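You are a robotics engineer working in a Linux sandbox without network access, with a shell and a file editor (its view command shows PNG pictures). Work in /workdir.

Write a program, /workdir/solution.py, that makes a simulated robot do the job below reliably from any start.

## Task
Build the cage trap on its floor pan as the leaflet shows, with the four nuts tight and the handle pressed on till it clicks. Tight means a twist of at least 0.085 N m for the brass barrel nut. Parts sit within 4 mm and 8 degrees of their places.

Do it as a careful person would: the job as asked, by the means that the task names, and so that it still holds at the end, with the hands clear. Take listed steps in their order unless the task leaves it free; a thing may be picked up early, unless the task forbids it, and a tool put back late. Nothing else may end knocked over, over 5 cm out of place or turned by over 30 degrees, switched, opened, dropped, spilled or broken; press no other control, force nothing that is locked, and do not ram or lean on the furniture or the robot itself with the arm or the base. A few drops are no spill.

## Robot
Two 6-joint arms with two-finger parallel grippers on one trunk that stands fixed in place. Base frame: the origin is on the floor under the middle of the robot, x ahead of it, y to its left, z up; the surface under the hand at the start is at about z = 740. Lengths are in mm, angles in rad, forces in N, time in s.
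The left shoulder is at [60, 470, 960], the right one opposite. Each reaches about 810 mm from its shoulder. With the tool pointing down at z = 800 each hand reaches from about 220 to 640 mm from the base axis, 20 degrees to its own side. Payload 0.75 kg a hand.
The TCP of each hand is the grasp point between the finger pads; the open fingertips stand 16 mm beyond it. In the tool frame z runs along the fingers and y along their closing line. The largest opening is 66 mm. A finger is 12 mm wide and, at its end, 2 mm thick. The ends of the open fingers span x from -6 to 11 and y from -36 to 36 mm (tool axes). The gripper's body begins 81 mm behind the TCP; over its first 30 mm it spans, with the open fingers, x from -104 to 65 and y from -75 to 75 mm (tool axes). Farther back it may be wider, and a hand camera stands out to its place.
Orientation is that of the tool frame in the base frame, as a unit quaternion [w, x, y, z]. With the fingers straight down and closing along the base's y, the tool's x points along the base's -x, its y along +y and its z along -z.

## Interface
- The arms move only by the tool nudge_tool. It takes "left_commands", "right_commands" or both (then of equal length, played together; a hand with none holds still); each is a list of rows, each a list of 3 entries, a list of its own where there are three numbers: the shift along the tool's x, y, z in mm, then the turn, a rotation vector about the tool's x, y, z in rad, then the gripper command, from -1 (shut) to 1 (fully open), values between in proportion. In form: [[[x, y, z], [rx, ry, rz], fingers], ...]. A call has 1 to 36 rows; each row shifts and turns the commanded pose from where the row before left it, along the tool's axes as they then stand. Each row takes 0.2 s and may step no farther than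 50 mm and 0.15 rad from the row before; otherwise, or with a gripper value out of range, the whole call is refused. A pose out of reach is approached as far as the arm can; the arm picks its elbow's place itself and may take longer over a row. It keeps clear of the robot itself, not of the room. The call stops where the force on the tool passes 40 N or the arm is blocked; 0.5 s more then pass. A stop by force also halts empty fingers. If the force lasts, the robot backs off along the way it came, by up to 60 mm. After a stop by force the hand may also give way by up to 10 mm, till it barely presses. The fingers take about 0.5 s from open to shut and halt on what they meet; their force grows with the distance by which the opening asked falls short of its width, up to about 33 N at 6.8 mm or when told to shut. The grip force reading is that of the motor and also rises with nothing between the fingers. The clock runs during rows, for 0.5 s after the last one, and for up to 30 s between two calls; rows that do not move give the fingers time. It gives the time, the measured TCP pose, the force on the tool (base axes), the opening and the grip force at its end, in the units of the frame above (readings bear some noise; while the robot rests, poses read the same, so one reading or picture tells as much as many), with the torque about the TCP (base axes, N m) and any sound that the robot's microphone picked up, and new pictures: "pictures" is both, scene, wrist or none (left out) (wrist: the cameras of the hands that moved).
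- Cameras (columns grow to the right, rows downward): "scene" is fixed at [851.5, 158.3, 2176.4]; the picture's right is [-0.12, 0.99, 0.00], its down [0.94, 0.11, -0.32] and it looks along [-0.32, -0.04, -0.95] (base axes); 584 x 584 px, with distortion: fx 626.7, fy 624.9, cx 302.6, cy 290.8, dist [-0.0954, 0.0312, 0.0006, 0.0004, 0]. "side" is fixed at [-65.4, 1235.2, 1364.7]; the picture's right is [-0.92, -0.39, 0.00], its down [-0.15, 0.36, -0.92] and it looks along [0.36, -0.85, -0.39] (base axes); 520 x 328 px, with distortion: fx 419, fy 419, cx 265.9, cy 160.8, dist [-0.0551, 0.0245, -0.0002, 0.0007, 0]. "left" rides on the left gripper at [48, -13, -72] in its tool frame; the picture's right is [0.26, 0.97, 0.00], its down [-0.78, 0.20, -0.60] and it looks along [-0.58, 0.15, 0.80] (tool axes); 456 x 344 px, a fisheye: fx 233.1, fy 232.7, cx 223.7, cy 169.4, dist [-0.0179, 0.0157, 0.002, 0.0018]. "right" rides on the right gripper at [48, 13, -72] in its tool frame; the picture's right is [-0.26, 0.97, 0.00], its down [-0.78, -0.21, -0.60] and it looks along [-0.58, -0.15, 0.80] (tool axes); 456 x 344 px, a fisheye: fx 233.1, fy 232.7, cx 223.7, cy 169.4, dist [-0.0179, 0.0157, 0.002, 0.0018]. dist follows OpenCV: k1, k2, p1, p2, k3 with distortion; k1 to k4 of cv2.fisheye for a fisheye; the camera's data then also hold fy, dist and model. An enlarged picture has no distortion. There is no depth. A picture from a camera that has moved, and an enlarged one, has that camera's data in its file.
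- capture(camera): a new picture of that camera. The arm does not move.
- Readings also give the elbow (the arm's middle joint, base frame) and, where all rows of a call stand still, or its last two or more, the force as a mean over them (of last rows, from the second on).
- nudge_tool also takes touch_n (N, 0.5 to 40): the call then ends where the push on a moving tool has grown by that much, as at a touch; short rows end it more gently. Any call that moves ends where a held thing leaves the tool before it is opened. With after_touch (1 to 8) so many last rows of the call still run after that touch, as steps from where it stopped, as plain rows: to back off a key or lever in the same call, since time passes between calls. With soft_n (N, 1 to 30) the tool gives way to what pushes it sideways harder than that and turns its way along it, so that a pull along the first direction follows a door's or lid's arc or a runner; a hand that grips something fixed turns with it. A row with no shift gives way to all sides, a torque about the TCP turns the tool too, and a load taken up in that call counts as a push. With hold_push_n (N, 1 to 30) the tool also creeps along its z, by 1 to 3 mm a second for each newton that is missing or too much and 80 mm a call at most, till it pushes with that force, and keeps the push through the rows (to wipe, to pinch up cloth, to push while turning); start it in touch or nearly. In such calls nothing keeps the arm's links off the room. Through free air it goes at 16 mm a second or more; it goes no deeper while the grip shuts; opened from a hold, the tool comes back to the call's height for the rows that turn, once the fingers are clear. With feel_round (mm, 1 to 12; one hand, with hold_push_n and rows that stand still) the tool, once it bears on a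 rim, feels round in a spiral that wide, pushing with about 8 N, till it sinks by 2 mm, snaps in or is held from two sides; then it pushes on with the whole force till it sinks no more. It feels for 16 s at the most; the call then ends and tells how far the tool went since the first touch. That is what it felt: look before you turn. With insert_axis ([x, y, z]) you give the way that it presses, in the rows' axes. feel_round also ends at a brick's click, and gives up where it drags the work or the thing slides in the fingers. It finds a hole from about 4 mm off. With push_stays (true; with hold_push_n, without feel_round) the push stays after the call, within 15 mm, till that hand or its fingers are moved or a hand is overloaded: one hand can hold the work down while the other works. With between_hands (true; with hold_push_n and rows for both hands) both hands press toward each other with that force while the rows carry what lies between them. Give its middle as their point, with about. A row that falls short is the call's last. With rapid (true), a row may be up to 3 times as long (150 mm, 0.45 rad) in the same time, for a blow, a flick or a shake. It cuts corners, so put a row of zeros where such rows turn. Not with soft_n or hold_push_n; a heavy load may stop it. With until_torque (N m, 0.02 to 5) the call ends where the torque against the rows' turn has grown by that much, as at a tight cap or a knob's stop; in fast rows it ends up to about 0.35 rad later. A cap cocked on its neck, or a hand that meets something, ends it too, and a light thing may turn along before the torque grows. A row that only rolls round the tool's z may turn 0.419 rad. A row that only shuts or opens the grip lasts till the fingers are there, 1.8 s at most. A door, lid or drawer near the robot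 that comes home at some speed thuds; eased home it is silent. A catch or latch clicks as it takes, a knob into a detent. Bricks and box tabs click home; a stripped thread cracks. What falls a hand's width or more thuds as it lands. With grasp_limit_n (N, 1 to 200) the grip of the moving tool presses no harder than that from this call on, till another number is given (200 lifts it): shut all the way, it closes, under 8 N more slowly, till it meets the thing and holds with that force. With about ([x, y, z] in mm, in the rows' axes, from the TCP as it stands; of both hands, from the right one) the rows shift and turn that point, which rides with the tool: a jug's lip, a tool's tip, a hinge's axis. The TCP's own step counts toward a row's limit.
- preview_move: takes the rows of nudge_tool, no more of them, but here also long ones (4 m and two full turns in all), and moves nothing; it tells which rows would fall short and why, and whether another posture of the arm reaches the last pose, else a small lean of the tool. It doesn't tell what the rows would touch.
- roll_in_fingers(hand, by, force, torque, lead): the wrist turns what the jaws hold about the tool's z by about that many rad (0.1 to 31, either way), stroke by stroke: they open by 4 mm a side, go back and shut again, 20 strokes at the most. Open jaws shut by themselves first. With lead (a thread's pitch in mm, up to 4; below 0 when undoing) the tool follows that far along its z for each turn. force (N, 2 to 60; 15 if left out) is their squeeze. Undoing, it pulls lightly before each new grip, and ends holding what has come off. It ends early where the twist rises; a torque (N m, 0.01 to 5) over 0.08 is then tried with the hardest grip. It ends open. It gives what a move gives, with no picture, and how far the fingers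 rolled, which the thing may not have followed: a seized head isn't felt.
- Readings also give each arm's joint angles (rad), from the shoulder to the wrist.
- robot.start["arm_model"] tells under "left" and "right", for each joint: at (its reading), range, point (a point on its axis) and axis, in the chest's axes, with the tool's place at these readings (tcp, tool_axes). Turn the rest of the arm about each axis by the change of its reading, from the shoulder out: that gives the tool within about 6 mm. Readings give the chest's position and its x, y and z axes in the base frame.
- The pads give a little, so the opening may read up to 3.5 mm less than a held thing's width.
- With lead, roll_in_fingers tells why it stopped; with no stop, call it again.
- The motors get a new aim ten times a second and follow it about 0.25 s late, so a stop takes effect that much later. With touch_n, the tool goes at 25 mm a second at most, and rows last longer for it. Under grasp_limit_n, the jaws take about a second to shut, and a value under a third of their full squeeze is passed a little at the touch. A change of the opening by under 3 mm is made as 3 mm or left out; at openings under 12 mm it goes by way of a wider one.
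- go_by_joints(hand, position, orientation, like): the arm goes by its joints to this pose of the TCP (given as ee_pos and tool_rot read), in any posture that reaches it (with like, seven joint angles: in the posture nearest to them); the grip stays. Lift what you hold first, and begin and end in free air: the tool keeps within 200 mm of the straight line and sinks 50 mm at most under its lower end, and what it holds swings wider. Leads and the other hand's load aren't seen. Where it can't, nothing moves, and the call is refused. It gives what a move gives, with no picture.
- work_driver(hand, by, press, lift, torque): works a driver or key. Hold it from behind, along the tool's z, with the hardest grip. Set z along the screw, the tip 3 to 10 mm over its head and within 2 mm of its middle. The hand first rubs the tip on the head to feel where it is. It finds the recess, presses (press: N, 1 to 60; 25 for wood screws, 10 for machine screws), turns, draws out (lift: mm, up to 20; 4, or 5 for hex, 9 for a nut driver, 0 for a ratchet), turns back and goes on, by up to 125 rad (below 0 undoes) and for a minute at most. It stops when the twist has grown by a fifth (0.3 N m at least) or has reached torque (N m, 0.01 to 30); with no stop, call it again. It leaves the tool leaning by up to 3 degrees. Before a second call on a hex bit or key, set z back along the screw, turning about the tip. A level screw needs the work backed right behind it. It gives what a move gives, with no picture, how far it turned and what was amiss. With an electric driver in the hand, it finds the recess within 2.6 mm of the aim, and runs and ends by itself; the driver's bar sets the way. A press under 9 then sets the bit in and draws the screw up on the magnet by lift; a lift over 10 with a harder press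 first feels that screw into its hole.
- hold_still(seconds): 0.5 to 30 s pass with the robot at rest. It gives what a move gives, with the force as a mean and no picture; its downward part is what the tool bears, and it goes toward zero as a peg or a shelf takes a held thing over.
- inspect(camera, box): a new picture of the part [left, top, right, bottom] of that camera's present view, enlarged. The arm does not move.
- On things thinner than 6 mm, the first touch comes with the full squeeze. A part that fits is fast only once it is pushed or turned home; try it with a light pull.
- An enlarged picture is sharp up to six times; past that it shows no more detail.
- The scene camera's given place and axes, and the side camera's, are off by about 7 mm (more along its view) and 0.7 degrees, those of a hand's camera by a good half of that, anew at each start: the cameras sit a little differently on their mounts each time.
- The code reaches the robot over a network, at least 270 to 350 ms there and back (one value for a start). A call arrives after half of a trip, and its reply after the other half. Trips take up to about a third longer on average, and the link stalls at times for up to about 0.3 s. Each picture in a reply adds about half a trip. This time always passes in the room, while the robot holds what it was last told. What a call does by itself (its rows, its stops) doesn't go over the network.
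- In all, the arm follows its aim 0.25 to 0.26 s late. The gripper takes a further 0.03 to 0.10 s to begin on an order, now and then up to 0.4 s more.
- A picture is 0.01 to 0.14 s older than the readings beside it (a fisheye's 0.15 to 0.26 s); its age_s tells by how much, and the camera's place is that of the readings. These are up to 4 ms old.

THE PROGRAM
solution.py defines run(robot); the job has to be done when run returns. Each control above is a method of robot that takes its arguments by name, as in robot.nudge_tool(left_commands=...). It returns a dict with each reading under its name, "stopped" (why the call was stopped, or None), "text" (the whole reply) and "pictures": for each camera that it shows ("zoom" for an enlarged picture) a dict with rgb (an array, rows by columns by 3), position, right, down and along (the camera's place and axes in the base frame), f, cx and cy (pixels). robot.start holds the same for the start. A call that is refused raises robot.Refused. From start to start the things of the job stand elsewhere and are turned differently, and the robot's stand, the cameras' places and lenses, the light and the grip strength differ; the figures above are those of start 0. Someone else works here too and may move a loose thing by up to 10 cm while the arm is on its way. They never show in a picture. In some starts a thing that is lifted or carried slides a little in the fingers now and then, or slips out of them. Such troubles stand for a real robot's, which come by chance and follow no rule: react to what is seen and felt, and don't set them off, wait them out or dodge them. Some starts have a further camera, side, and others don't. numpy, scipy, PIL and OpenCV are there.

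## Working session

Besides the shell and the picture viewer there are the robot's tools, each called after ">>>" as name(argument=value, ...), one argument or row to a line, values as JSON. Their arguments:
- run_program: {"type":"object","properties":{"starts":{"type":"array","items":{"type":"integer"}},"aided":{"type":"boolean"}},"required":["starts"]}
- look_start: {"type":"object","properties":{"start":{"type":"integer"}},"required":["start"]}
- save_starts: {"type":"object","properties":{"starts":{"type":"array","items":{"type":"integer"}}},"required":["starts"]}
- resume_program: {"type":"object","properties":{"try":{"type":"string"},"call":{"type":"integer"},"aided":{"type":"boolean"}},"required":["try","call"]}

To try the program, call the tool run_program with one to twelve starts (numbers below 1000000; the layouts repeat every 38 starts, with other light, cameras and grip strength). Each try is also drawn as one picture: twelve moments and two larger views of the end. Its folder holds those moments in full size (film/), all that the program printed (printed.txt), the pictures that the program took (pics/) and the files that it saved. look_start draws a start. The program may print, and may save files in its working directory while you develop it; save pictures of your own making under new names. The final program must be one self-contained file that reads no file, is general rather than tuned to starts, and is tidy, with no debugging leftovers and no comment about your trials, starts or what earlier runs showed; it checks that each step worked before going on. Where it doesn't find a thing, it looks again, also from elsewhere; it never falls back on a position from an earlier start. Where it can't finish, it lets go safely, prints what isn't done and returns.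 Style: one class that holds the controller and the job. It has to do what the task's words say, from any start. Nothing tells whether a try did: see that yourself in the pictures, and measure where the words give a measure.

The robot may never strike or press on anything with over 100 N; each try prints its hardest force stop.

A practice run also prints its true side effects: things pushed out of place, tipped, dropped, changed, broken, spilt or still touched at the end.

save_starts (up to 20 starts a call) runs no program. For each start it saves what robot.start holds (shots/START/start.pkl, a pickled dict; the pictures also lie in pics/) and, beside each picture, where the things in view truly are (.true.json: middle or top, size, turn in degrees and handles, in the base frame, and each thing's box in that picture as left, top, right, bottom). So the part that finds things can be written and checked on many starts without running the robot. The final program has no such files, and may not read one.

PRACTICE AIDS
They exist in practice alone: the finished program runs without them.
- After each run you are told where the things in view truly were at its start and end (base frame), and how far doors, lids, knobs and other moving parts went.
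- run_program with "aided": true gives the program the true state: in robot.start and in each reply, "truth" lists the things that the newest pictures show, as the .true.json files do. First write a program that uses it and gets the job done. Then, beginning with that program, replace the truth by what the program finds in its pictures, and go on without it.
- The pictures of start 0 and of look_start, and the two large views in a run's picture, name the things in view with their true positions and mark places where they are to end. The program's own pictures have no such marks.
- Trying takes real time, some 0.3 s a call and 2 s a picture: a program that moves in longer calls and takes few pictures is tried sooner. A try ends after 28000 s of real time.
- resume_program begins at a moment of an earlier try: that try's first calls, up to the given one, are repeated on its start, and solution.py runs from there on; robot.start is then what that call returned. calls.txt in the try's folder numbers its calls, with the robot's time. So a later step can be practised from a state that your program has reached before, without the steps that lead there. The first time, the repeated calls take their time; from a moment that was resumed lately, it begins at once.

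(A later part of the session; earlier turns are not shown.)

View /workdir/m0.png

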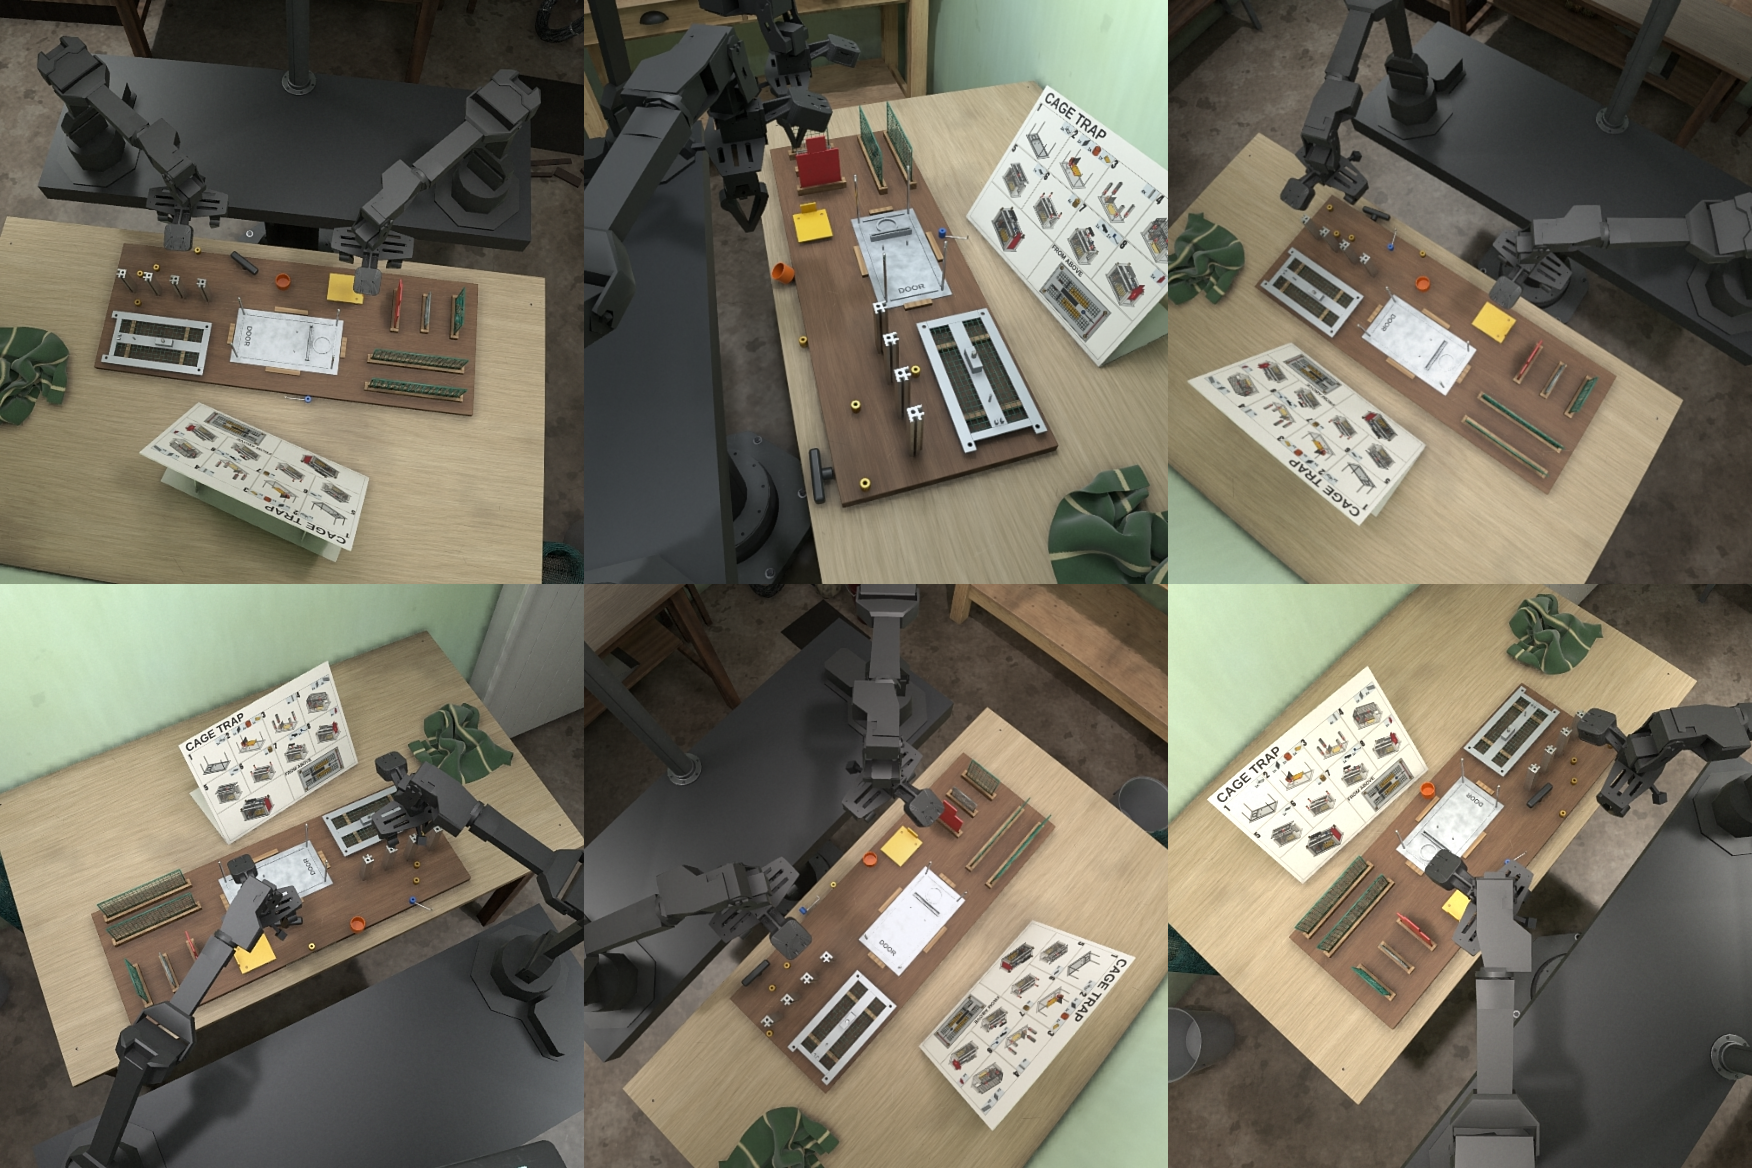

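```bash
cd /workdir; ls runs/002_start0 runs/002_start0/pics; cat runs/002_start0/calls.txt; python3 -c "
import json
for s in range(20):
    seen={}
    for c in ['scene','right','left','side']:
        try: t=json.load(open(f'shots/{s}/pics/000_{c}.true.json'))
        except: continue
        for th in t['things']:
            seen[(th['name'],tuple(th.get('centre',th.get('top',[]))))]=th
    print('---',s)
    for k,th in sorted(seen.items()):
        if s<3 or not any(w in k[0] for w in ['post','panel','guard','shutter']): print(k,th['size'],th['yaw'],th['tilt'],th['foot_top_z'], {a:b for a,b in th.items() if a not in ('name','centre','size','yaw','tilt','foot_top_z','box')})
"
cat > solution.py <<'E'
def run(robot):
    cs=[(455,138),(495,165),(535,198),(570,235),(432,178),(463,208),(497,242),(540,283),(427,228),(490,298)]
    for c in cs:
        r=robot.inspect(camera='scene',box=[min(c[0]-48,583-96),c[1]-48,min(c[0]+48,583),c[1]+48])
    cs=[(315,255),(300,215),(330,280),(230,222),(238,160),(200,272),(236,475),(365,235),(385,350),(420,410),(305,325),(325,395),(300,145)]
    for c in cs:
        r=robot.inspect(camera='scene',box=[min(c[0]-48,583-96),c[1]-48,min(c[0]+48,583),c[1]+48])
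E
```

```text
runs/002_start0:
calls.txt
film
film.png
pics
printed.txt
solution.py

runs/002_start0/pics:
000_left.json
000_left.png
000_right.json
000_right.png
000_scene.json
000_scene.png
000_side.json
000_side.png
001_zoom.json
001_zoom.png
002_zoom.json
002_zoom.png
003_zoom.json
003_zoom.png
004_zoom.json
004_zoom.png
005_zoom.json
005_zoom.png
006_zoom.json
006_zoom.png
007_zoom.json
007_zoom.png
008_zoom.json
008_zoom.png
009_zoom.json
009_zoom.png
010_zoom.json
010_zoom.png
011_zoom.json
011_zoom.png
012_zoom.json
012_zoom.png
1 0.2 s inspect
2 0.6 s inspect
3 1.0 s inspect
4 1.5 s inspect
5 1.9 s inspect
6 2.4 s inspect
7 2.8 s inspect
8 3.2 s inspect
9 3.7 s inspect
10 4.1 s inspect
11 4.5 s inspect
12 5.0 s inspect
--- 0
('blue trigger lever', (599.0, 102.0, 748.0)) [60.0, 14.0, 16.0] -88.0 0 [740.0, 756.0] {}
('brass barrel nut', (273.0, -188.0, 766.0)) [14.0, 14.0, 16.0] 21.0 0 [758.0, 774.0] {}
('brass barrel nut', (330.0, -280.0, 766.0)) [14.0, 14.0, 16.0] 32.0 0 [758.0, 774.0] {}
('brass barrel nut', (424.0, -306.0, 766.0)) [14.0, 14.0, 16.0] -177.0 0 [758.0, 774.0] {}
('green end panel', (365.0, 445.0, 808.0)) [88.0, 3.0, 100.0] 0.0 0 [758.0, 858.0] {}
('grooved corner post', (388.0, -329.0, 810.0)) [20.0, 20.0, 105.0] -90.0 0 [758.0, 863.0] {}
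('grooved corner post', (388.0, -267.0, 810.0)) [20.0, 20.0, 105.0] -90.0 0 [758.0, 863.0] {}
('grooved corner post', (388.0, -205.0, 810.0)) [20.0, 20.0, 105.0] -90.0 0 [758.0, 863.0] {}
('grooved corner post', (388.0, -143.0, 810.0)) [20.0, 20.0, 105.0] -90.0 0 [758.0, 863.0] {}
('long green side panel', (490.0, 360.0, 808.0)) [204.0, 3.0, 100.0] -90.0 0 [758.0, 858.0] {}
('long green side panel', (555.0, 360.0, 808.0)) [204.0, 3.0, 100.0] -90.0 0 [758.0, 858.0] {}
('low grey bait guard', (365.0, 375.0, 789.0)) [76.0, 3.0, 62.0] 0.0 0 [758.0, 820.0] {}
('orange bait cup', (330.0, 31.0, 771.0)) [34.0, 33.0, 26.0] 30.0 0 [758.0, 784.0] {}
('red drop shutter', (365.0, 302.0, 825.0)) [88.0, 3.0, 135.0] 0.0 2 [758.0, 893.0] {}
('trap roof', (515.0, -240.0, 786.0)) [240.0, 126.0, 32.0] -90.0 0 [770.0, 802.0] {}
('yellow treadle', (325.0, 182.0, 778.0)) [85.0, 68.0, 24.0] -90.0 0 [766.0, 790.0] {}
--- 1
('blue trigger lever', (638.0, 128.0, 766.0)) [60.0, 14.0, 16.0] -26.0 0 [758.0, 774.0] {}
('brass barrel nut', (313.0, -39.0, 748.0)) [14.0, 14.0, 16.0] 142.0 0 [740.0, 756.0] {}
('brass barrel nut', (371.0, -194.0, 766.0)) [14.0, 14.0, 16.0] 165.0 0 [758.0, 774.0] {}
('brass barrel nut', (475.0, -158.0, 766.0)) [14.0, 14.0, 16.0] 40.0 0 [758.0, 774.0] {}
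('green end panel', (415.0, 495.0, 808.0)) [88.0, 3.0, 100.0] 0.0 0 [758.0, 858.0] {}
('grooved corner post', (438.0, -279.0, 810.0)) [20.0, 20.0, 105.0] -90.0 0 [758.0, 863.0] {}
('grooved corner post', (438.0, -217.0, 810.0)) [20.0, 20.0, 105.0] -90.0 0 [758.0, 863.0] {}
('grooved corner post', (438.0, -155.0, 810.0)) [20.0, 20.0, 105.0] -90.0 0 [758.0, 863.0] {}
('grooved corner post', (438.0, -93.0, 810.0)) [20.0, 20.0, 105.0] -90.0 0 [758.0, 863.0] {}
('long green side panel', (540.0, 410.0, 808.0)) [204.0, 3.0, 100.0] -90.0 0 [758.0, 858.0] {}
('long green side panel', (605.0, 410.0, 808.0)) [204.0, 3.0, 100.0] -90.0 0 [758.0, 858.0] {}
('low grey bait guard', (415.0, 425.0, 789.0)) [76.0, 3.0, 62.0] 0.0 0 [758.0, 820.0] {}
('orange bait cup', (300.0, 121.0, 760.0)) [34.0, 33.0, 26.0] -56.0 36 [736.0, 784.0] {}
('red drop shutter', (415.0, 352.0, 825.0)) [88.0, 3.0, 135.0] 0.0 2 [758.0, 893.0] {}
('trap roof', (565.0, -190.0, 786.0)) [240.0, 126.0, 32.0] -90.0 0 [770.0, 802.0] {}
('yellow treadle', (375.0, 232.0, 778.0)) [85.0, 68.0, 24.0] -90.0 0 [766.0, 790.0] {}
--- 2
('blue trigger lever', (387.0, -305.0, 766.0)) [60.0, 14.0, 16.0] -157.0 0 [758.0, 774.0] {}
('brass barrel nut', (377.0, -216.0, 766.0)) [14.0, 14.0, 16.0] -17.0 0 [758.0, 774.0] {}
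('brass barrel nut', (408.0, -501.0, 766.0)) [14.0, 14.0, 16.0] 108.0 0 [758.0, 774.0] {}
('brass barrel nut', (444.0, -396.0, 766.0)) [14.0, 14.0, 16.0] 103.0 0 [758.0, 774.0] {}
('green end panel', (465.0, 295.0, 808.0)) [88.0, 3.0, 100.0] 0.0 0 [758.0, 858.0] {}
('grooved corner post', (488.0, -479.0, 810.0)) [20.0, 20.0, 105.0] -90.0 0 [758.0, 863.0] {}
('grooved corner post', (488.0, -417.0, 810.0)) [20.0, 20.0, 105.0] -90.0 0 [758.0, 863.0] {}
('grooved corner post', (488.0, -355.0, 810.0)) [20.0, 20.0, 105.0] -90.0 0 [758.0, 863.0] {}
('grooved corner post', (488.0, -293.0, 810.0)) [20.0, 20.0, 105.0] -90.0 0 [758.0, 863.0] {}
('long green side panel', (590.0, 210.0, 808.0)) [204.0, 3.0, 100.0] -90.0 0 [758.0, 858.0] {}
('long green side panel', (655.0, 210.0, 808.0)) [204.0, 3.0, 100.0] -90.0 0 [758.0, 858.0] {}
('low grey bait guard', (465.0, 225.0, 789.0)) [76.0, 3.0, 62.0] 0.0 0 [758.0, 820.0] {}
('orange bait cup', (444.0, -166.0, 771.0)) [34.0, 33.0, 26.0] 119.0 0 [758.0, 784.0] {}
('red drop shutter', (465.0, 152.0, 825.0)) [88.0, 3.0, 135.0] 0.0 2 [758.0, 893.0] {}
('trap roof', (615.0, -390.0, 786.0)) [240.0, 126.0, 32.0] -90.0 0 [770.0, 802.0] {}
('yellow treadle', (425.0, 32.0, 778.0)) [85.0, 68.0, 24.0] -90.0 0 [766.0, 790.0] {}
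--- 3
('blue trigger lever', (311.0, -379.0, 766.0)) [60.0, 14.0, 16.0] -142.0 0 [758.0, 774.0] {}
('brass barrel nut', (330.0, -96.0, 766.0)) [14.0, 14.0, 16.0] -117.0 0 [758.0, 774.0] {}
('brass barrel nut', (369.0, -398.0, 766.0)) [14.0, 14.0, 16.0] 134.0 0 [758.0, 774.0] {}
('brass barrel nut', (475.0, -474.0, 766.0)) [14.0, 14.0, 16.0] -176.0 0 [758.0, 774.0] {}
('orange bait cup', (330.0, -216.0, 771.0)) [34.0, 33.0, 26.0] -39.0 0 [758.0, 784.0] {}
('trap roof', (565.0, -390.0, 786.0)) [240.0, 126.0, 32.0] -90.0 0 [770.0, 802.0] {}
('yellow treadle', (375.0, 32.0, 778.0)) [85.0, 68.0, 24.0] -90.0 0 [766.0, 790.0] {}
--- 4
('blue trigger lever', (251.0, -33.0, 745.0)) [60.0, 14.0, 16.0] 88.0 90 [734.0, 755.0] {}
('brass barrel nut', (263.0, 44.0, 748.0)) [14.0, 14.0, 16.0] -144.0 0 [740.0, 756.0] {}
('brass barrel nut', (320.0, -176.0, 766.0)) [14.0, 14.0, 16.0] 159.0 0 [758.0, 774.0] {}
('brass barrel nut', (400.0, -317.0, 766.0)) [14.0, 14.0, 16.0] 7.0 0 [758.0, 774.0] {}
('orange bait cup', (291.0, 151.0, 771.0)) [34.0, 33.0, 26.0] 16.0 0 [758.0, 784.0] {}
('trap roof', (515.0, -190.0, 786.0)) [240.0, 126.0, 32.0] -90.0 0 [770.0, 802.0] {}
('yellow treadle', (325.0, 233.0, 778.0)) [85.0, 68.0, 24.0] -90.0 0 [766.0, 790.0] {}
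--- 5
('blue trigger lever', (401.0, -76.0, 766.0)) [60.0, 14.0, 16.0] -109.0 0 [758.0, 774.0] {}
('brass barrel nut', (381.0, -235.0, 766.0)) [14.0, 14.0, 16.0] 89.0 0 [758.0, 774.0] {}
('brass barrel nut', (396.0, -468.0, 766.0)) [14.0, 14.0, 16.0] 44.0 0 [758.0, 774.0] {}
('brass barrel nut', (410.0, -323.0, 766.0)) [14.0, 14.0, 16.0] -118.0 0 [758.0, 774.0] {}
('orange bait cup', (671.0, -75.0, 771.0)) [34.0, 33.0, 26.0] -178.0 0 [758.0, 784.0] {}
('trap roof', (615.0, -340.0, 786.0)) [240.0, 126.0, 32.0] -90.0 0 [770.0, 802.0] {}
('yellow treadle', (425.0, 82.0, 778.0)) [85.0, 68.0, 24.0] -90.0 0 [766.0, 790.0] {}
--- 6
('blue trigger lever', (402.0, 74.0, 766.0)) [60.0, 14.0, 16.0] 39.0 0 [758.0, 774.0] {}
('brass barrel nut', (343.0, -143.0, 766.0)) [14.0, 14.0, 16.0] 48.0 0 [758.0, 774.0] {}
('brass barrel nut', (359.0, -266.0, 766.0)) [14.0, 14.0, 16.0] 180.0 0 [758.0, 774.0] {}
('brass barrel nut', (477.0, -350.0, 766.0)) [14.0, 14.0, 16.0] 14.0 0 [758.0, 774.0] {}
('orange bait cup', (329.0, 26.0, 771.0)) [34.0, 33.0, 26.0] 85.0 0 [758.0, 784.0] {}
('trap roof', (565.0, -240.0, 786.0)) [240.0, 126.0, 32.0] -90.0 0 [770.0, 802.0] {}
('yellow treadle', (375.0, 182.0, 778.0)) [85.0, 68.0, 24.0] -90.0 0 [766.0, 790.0] {}
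--- 7
('blue trigger lever', (288.0, -39.0, 766.0)) [60.0, 14.0, 16.0] 66.0 0 [758.0, 774.0] {}
('brass barrel nut', (349.0, -258.0, 766.0)) [14.0, 14.0, 16.0] 59.0 0 [758.0, 774.0] {}
('brass barrel nut', (397.0, -427.0, 766.0)) [14.0, 14.0, 16.0] -166.0 0 [758.0, 774.0] {}
('brass barrel nut', (421.0, -329.0, 766.0)) [14.0, 14.0, 16.0] 170.0 0 [758.0, 774.0] {}
('orange bait cup', (404.0, -150.0, 771.0)) [34.0, 33.0, 26.0] 176.0 0 [758.0, 784.0] {}
('trap roof', (515.0, -290.0, 786.0)) [240.0, 126.0, 32.0] -90.0 0 [770.0, 802.0] {}
('yellow treadle', (325.0, 132.0, 778.0)) [85.0, 68.0, 24.0] -90.0 0 [766.0, 790.0] {}
--- 8
('blue trigger lever', (581.0, 19.0, 766.0)) [60.0, 14.0, 16.0] 86.0 0 [758.0, 774.0] {}
('brass barrel nut', (302.0, -283.0, 766.0)) [14.0, 14.0, 16.0] -29.0 0 [758.0, 774.0] {}
('brass barrel nut', (345.0, -6.0, 766.0)) [14.0, 14.0, 16.0] 41.0 0 [758.0, 774.0] {}
('brass barrel nut', (430.0, -251.0, 766.0)) [14.0, 14.0, 16.0] 115.0 0 [758.0, 774.0] {}
('orange bait cup', (284.0, 10.0, 771.0)) [34.0, 33.0, 26.0] -26.0 0 [758.0, 784.0] {}
('trap roof', (515.0, -290.0, 786.0)) [240.0, 126.0, 32.0] -90.0 0 [770.0, 802.0] {}
('yellow treadle', (325.0, 133.0, 778.0)) [85.0, 68.0, 24.0] -90.0 0 [766.0, 790.0] {}
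--- 9
('blue trigger lever', (373.0, -17.0, 766.0)) [60.0, 14.0, 16.0] -20.0 0 [758.0, 774.0] {}
('brass barrel nut', (321.0, -332.0, 766.0)) [14.0, 14.0, 16.0] -61.0 0 [758.0, 774.0] {}
('brass barrel nut', (359.0, -434.0, 766.0)) [14.0, 14.0, 16.0] 133.0 0 [758.0, 774.0] {}
('brass barrel nut', (393.0, -391.0, 766.0)) [14.0, 14.0, 16.0] -68.0 0 [758.0, 774.0] {}
('orange bait cup', (382.0, -258.0, 771.0)) [34.0, 33.0, 26.0] -104.0 0 [758.0, 784.0] {}
('trap roof', (565.0, -340.0, 786.0)) [240.0, 126.0, 32.0] -90.0 0 [770.0, 802.0] {}
('yellow treadle', (375.0, 83.0, 778.0)) [85.0, 68.0, 24.0] -90.0 0 [766.0, 790.0] {}
--- 10
('blue trigger lever', (293.0, -91.0, 745.0)) [60.0, 14.0, 16.0] -87.0 90 [734.0, 755.0] {}
('brass barrel nut', (371.0, -177.0, 766.0)) [14.0, 14.0, 16.0] 126.0 0 [758.0, 774.0] {}
('brass barrel nut', (405.0, -367.0, 766.0)) [14.0, 14.0, 16.0] -72.0 0 [758.0, 774.0] {}
('brass barrel nut', (473.0, -463.0, 766.0)) [14.0, 14.0, 16.0] 80.0 0 [758.0, 774.0] {}
('orange bait cup', (398.0, -22.0, 771.0)) [34.0, 33.0, 26.0] 59.0 0 [758.0, 784.0] {}
('trap roof', (565.0, -340.0, 786.0)) [240.0, 126.0, 32.0] -90.0 0 [770.0, 802.0] {}
('yellow treadle', (375.0, 82.0, 778.0)) [85.0, 68.0, 24.0] -90.0 0 [766.0, 790.0] {}
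--- 11
('blue trigger lever', (390.0, -10.0, 766.0)) [60.0, 14.0, 16.0] 8.0 0 [758.0, 774.0] {}
('brass barrel nut', (389.0, -239.0, 766.0)) [14.0, 14.0, 16.0] 25.0 0 [758.0, 774.0] {}
('brass barrel nut', (450.0, -103.0, 766.0)) [14.0, 14.0, 16.0] -172.0 0 [758.0, 774.0] {}
('brass barrel nut', (467.0, -362.0, 766.0)) [14.0, 14.0, 16.0] -71.0 0 [758.0, 774.0] {}
('orange bait cup', (341.0, 103.0, 771.0)) [34.0, 33.0, 26.0] 115.0 0 [758.0, 784.0] {}
('trap roof', (565.0, -240.0, 786.0)) [240.0, 126.0, 32.0] -90.0 0 [770.0, 802.0] {}
('yellow treadle', (375.0, 183.0, 778.0)) [85.0, 68.0, 24.0] -90.0 0 [766.0, 790.0] {}
--- 12
('blue trigger lever', (486.0, -45.0, 766.0)) [60.0, 14.0, 16.0] -126.0 0 [758.0, 774.0] {}
('brass barrel nut', (444.0, -365.0, 766.0)) [14.0, 14.0, 16.0] 127.0 0 [758.0, 774.0] {}
('brass barrel nut', (499.0, -232.0, 766.0)) [14.0, 14.0, 16.0] 107.0 0 [758.0, 774.0] {}
('brass barrel nut', (572.0, -276.0, 766.0)) [14.0, 14.0, 16.0] 59.0 0 [758.0, 774.0] {}
('orange bait cup', (424.0, 1.0, 771.0)) [34.0, 33.0, 26.0] 42.0 0 [758.0, 784.0] {}
('trap roof', (665.0, -240.0, 786.0)) [240.0, 126.0, 32.0] -90.0 0 [770.0, 802.0] {}
('yellow treadle', (475.0, 182.0, 778.0)) [85.0, 68.0, 24.0] -90.0 0 [766.0, 790.0] {}
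--- 13
('blue trigger lever', (430.0, -27.0, 766.0)) [60.0, 14.0, 16.0] 88.0 0 [758.0, 774.0] {}
('brass barrel nut', (449.0, -325.0, 766.0)) [14.0, 14.0, 16.0] -78.0 0 [758.0, 774.0] {}
('brass barrel nut', (480.0, -411.0, 766.0)) [14.0, 14.0, 16.0] -110.0 0 [758.0, 774.0] {}
('brass barrel nut', (512.0, -151.0, 766.0)) [14.0, 14.0, 16.0] -177.0 0 [758.0, 774.0] {}
('orange bait cup', (374.0, -134.0, 771.0)) [34.0, 33.0, 26.0] 84.0 0 [758.0, 784.0] {}
('trap roof', (615.0, -290.0, 786.0)) [240.0, 126.0, 32.0] -90.0 0 [770.0, 802.0] {}
('yellow treadle', (425.0, 132.0, 778.0)) [85.0, 68.0, 24.0] -90.0 0 [766.0, 790.0] {}
--- 14
('blue trigger lever', (627.0, 106.0, 766.0)) [60.0, 14.0, 16.0] 131.0 0 [758.0, 774.0] {}
('brass barrel nut', (354.0, -395.0, 766.0)) [14.0, 14.0, 16.0] -168.0 0 [758.0, 774.0] {}
('brass barrel nut', (396.0, -325.0, 766.0)) [14.0, 14.0, 16.0] 105.0 0 [758.0, 774.0] {}
('brass barrel nut', (553.0, -142.0, 766.0)) [14.0, 14.0, 16.0] -62.0 0 [758.0, 774.0] {}
('orange bait cup', (357.0, -171.0, 771.0)) [34.0, 33.0, 26.0] 93.0 0 [758.0, 784.0] {}
('trap roof', (565.0, -290.0, 786.0)) [240.0, 126.0, 32.0] -90.0 0 [770.0, 802.0] {}
('yellow treadle', (375.0, 132.0, 778.0)) [85.0, 68.0, 24.0] -90.0 0 [766.0, 790.0] {}
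--- 15
('blue trigger lever', (282.0, 321.0, 766.0)) [60.0, 14.0, 16.0] -80.0 0 [758.0, 774.0] {}
('brass barrel nut', (297.0, -314.0, 766.0)) [14.0, 14.0, 16.0] 47.0 0 [758.0, 774.0] {}
('brass barrel nut', (346.0, -346.0, 766.0)) [14.0, 14.0, 16.0] 36.0 0 [758.0, 774.0] {}
('brass barrel nut', (355.0, -73.0, 766.0)) [14.0, 14.0, 16.0] 13.0 0 [758.0, 774.0] {}
('orange bait cup', (589.0, 101.0, 771.0)) [34.0, 33.0, 26.0] 55.0 0 [758.0, 784.0] {}
('trap roof', (515.0, -240.0, 786.0)) [240.0, 126.0, 32.0] -90.0 0 [770.0, 802.0] {}
('yellow treadle', (325.0, 182.0, 778.0)) [85.0, 68.0, 24.0] -90.0 0 [766.0, 790.0] {}
--- 16
('blue trigger lever', (640.0, 175.0, 766.0)) [60.0, 14.0, 16.0] 11.0 0 [758.0, 774.0] {}
('brass barrel nut', (377.0, -347.0, 766.0)) [14.0, 14.0, 16.0] -13.0 0 [758.0, 774.0] {}
('brass barrel nut', (474.0, -181.0, 766.0)) [14.0, 14.0, 16.0] -105.0 0 [758.0, 774.0] {}
('brass barrel nut', (480.0, -257.0, 766.0)) [14.0, 14.0, 16.0] -150.0 0 [758.0, 774.0] {}
('orange bait cup', (334.0, -90.0, 771.0)) [34.0, 33.0, 26.0] 96.0 0 [758.0, 784.0] {}
('trap roof', (565.0, -290.0, 786.0)) [240.0, 126.0, 32.0] -90.0 0 [770.0, 802.0] {}
('yellow treadle', (375.0, 133.0, 778.0)) [85.0, 68.0, 24.0] -90.0 0 [766.0, 790.0] {}
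--- 17
('blue trigger lever', (375.0, -38.0, 766.0)) [60.0, 14.0, 16.0] -90.0 0 [758.0, 774.0] {}
('brass barrel nut', (333.0, -261.0, 766.0)) [14.0, 14.0, 16.0] 75.0 0 [758.0, 774.0] {}
('brass barrel nut', (369.0, -317.0, 766.0)) [14.0, 14.0, 16.0] 23.0 0 [758.0, 774.0] {}
('brass barrel nut', (399.0, -290.0, 766.0)) [14.0, 14.0, 16.0] 174.0 0 [758.0, 774.0] {}
('orange bait cup', (392.0, 33.0, 771.0)) [34.0, 33.0, 26.0] -90.0 0 [758.0, 784.0] {}
('trap roof', (565.0, -290.0, 786.0)) [240.0, 126.0, 32.0] -90.0 0 [770.0, 802.0] {}
('yellow treadle', (375.0, 132.0, 778.0)) [85.0, 68.0, 24.0] -90.0 0 [766.0, 790.0] {}
--- 18
('blue trigger lever', (456.0, -41.0, 766.0)) [60.0, 14.0, 16.0] 69.0 0 [758.0, 774.0] {}
('brass barrel nut', (420.0, -363.0, 766.0)) [14.0, 14.0, 16.0] -13.0 0 [758.0, 774.0] {}
('brass barrel nut', (528.0, -340.0, 766.0)) [14.0, 14.0, 16.0] -136.0 0 [758.0, 774.0] {}
('brass barrel nut', (529.0, -133.0, 766.0)) [14.0, 14.0, 16.0] 65.0 0 [758.0, 774.0] {}
('orange bait cup', (389.0, 380.0, 771.0)) [34.0, 33.0, 26.0] -169.0 0 [758.0, 784.0] {}
('trap roof', (615.0, -240.0, 786.0)) [240.0, 126.0, 32.0] -90.0 0 [770.0, 802.0] {}
('yellow treadle', (425.0, 182.0, 778.0)) [85.0, 68.0, 24.0] -90.0 0 [766.0, 790.0] {}
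--- 19
('blue trigger lever', (307.0, -58.0, 748.0)) [60.0, 14.0, 16.0] 82.0 0 [740.0, 756.0] {}
('brass barrel nut', (310.0, -413.0, 746.0)) [14.0, 14.0, 16.0] 104.0 90 [737.0, 756.0] {}
('brass barrel nut', (395.0, -384.0, 766.0)) [14.0, 14.0, 16.0] -172.0 0 [758.0, 774.0] {}
('brass barrel nut', (479.0, -351.0, 766.0)) [14.0, 14.0, 16.0] -61.0 0 [758.0, 774.0] {}
('orange bait cup', (374.0, -305.0, 771.0)) [34.0, 33.0, 26.0] 166.0 0 [758.0, 784.0] {}
('trap roof', (565.0, -390.0, 786.0)) [240.0, 126.0, 32.0] -90.0 0 [770.0, 802.0] {}
('yellow treadle', (375.0, 33.0, 778.0)) [85.0, 68.0, 24.0] -90.0 0 [766.0, 790.0] {}
```

>>> run_program(
  starts=[1],
)

```text
start 1: the program ran to its end; ended at 13 s after 23 calls; force stops 0; side effects: none; picture: runs/003_start1/film.png
truly, at the start (base frame, mm): yellow treadle middle [375.0, 232.0, 778.0], turned -90.0 degrees; orange bait cup middle [300.0, 121.0, 760.0], turned -56.0 degrees; grooved corner post middle [438.0, -93.0, 810.0], turned -90.0 degrees; grooved corner post middle [438.0, -155.0, 810.0], turned -90.0 degrees; grooved corner post middle [438.0, -217.0, 810.0], turned -90.0 degrees; grooved corner post middle [438.0, -279.0, 810.0], turned -90.0 degrees; long green side panel middle [605.0, 410.0, 808.0], turned -90.0 degrees; long green side panel middle [540.0, 410.0, 808.0], turned -90.0 degrees; green end panel middle [415.0, 495.0, 808.0], turned 0.0 degrees; low grey bait guard middle [415.0, 425.0, 789.0], turned 0.0 degrees; red drop shutter middle [415.0, 352.0, 825.0], turned 0.0 degrees; trap roof middle [565.0, -190.0, 786.0], turned -90.0 degrees; blue trigger lever middle [638.0, 128.0, 766.0], turned -26.0 degrees; brass barrel nut middle [313.0, -39.0, 748.0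], turned 142.0 degrees; brass barrel nut middle [371.0, -194.0, 766.0], turned 165.0 degrees; brass barrel nut middle [475.0, -158.0, 766.0], turned 40.0 degrees
truly, at the end (base frame, mm): yellow treadle middle [375.0, 232.0, 778.0], turned -90.0 degrees; orange bait cup middle [300.0, 121.0, 760.0], turned -56.0 degrees; grooved corner post middle [438.0, -93.0, 810.0], turned -90.0 degrees; grooved corner post middle [438.0, -155.0, 810.0], turned -90.0 degrees; grooved corner post middle [438.0, -217.0, 810.0], turned -90.0 degrees; grooved corner post middle [438.0, -279.0, 810.0], turned -90.0 degrees; long green side panel middle [605.0, 410.0, 808.0], turned -90.0 degrees; long green side panel middle [540.0, 410.0, 808.0], turned -90.0 degrees; green end panel middle [415.0, 495.0, 808.0], turned 0.0 degrees; low grey bait guard middle [415.0, 425.0, 789.0], turned 0.0 degrees; red drop shutter middle [415.0, 352.0, 825.0], turned 0.0 degrees; trap roof middle [565.0, -190.0, 786.0], turned -90.0 degrees; blue trigger lever middle [638.0, 128.0, 766.0], turned -26.0 degrees; brass barrel nut middle [313.0, -39.0, 748.0], turned 142.0 degrees; brass barrel nut middle [371.0, -194.0, 766.0], turned 165.0 degrees; brass barrel nut middle [475.0, -158.0, 766.0], turned 40.0 degrees
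```

```bash
cd /workdir; mkdir -p tools v; cat > tools/mont.py <<'E'
import sys,cv2,numpy as np
def mont(files,out,cols=3,size=None,labels=True):
    ims=[cv2.imread(f) if isinstance(f,str) else f for f in files]
    if size: ims=[cv2.resize(i,(size,int(size*i.shape[0]/i.shape[1])),interpolation=cv2.INTER_CUBIC) for i in ims]
    h=max(i.shape[0] for i in ims); w=max(i.shape[1] for i in ims)
    rows=(len(ims)+cols-1)//cols
    M=np.zeros((rows*h,cols*w,3),np.uint8)
    for k,i in enumerate(ims):
        M[k//cols*h:k//cols*h+i.shape[0],k%cols*w:k%cols*w+i.shape[1]]=i
        if labels and isinstance(files[k],str): cv2.putText(M,files[k].split('/')[-1][:-4],(k%cols*w+4,k//cols*h+14),0,0.45,(0,255,255),1)
    cv2.imwrite(out,M)
if __name__=='__main__':
    mont(sys.argv[4:],sys.argv[1],int(sys.argv[2]),int(sys.argv[3]) or None)
E
P=runs/003_start1/pics; python3 tools/mont.py v/a.png 3 0 $P/00[1-6]_zoom.png; python3 tools/mont.py v/b.png 2 800 $P/00[7-9]_zoom.png $P/010_zoom.png;  python3 tools/mont.py v/c.png 3 0 $P/01[1-6]_zoom.png; python3 tools/mont.py v/d.png 3 0 $P/01[7-9]_zoom.png $P/02[0-3]_zoom.png
```

```text
(no output)
```

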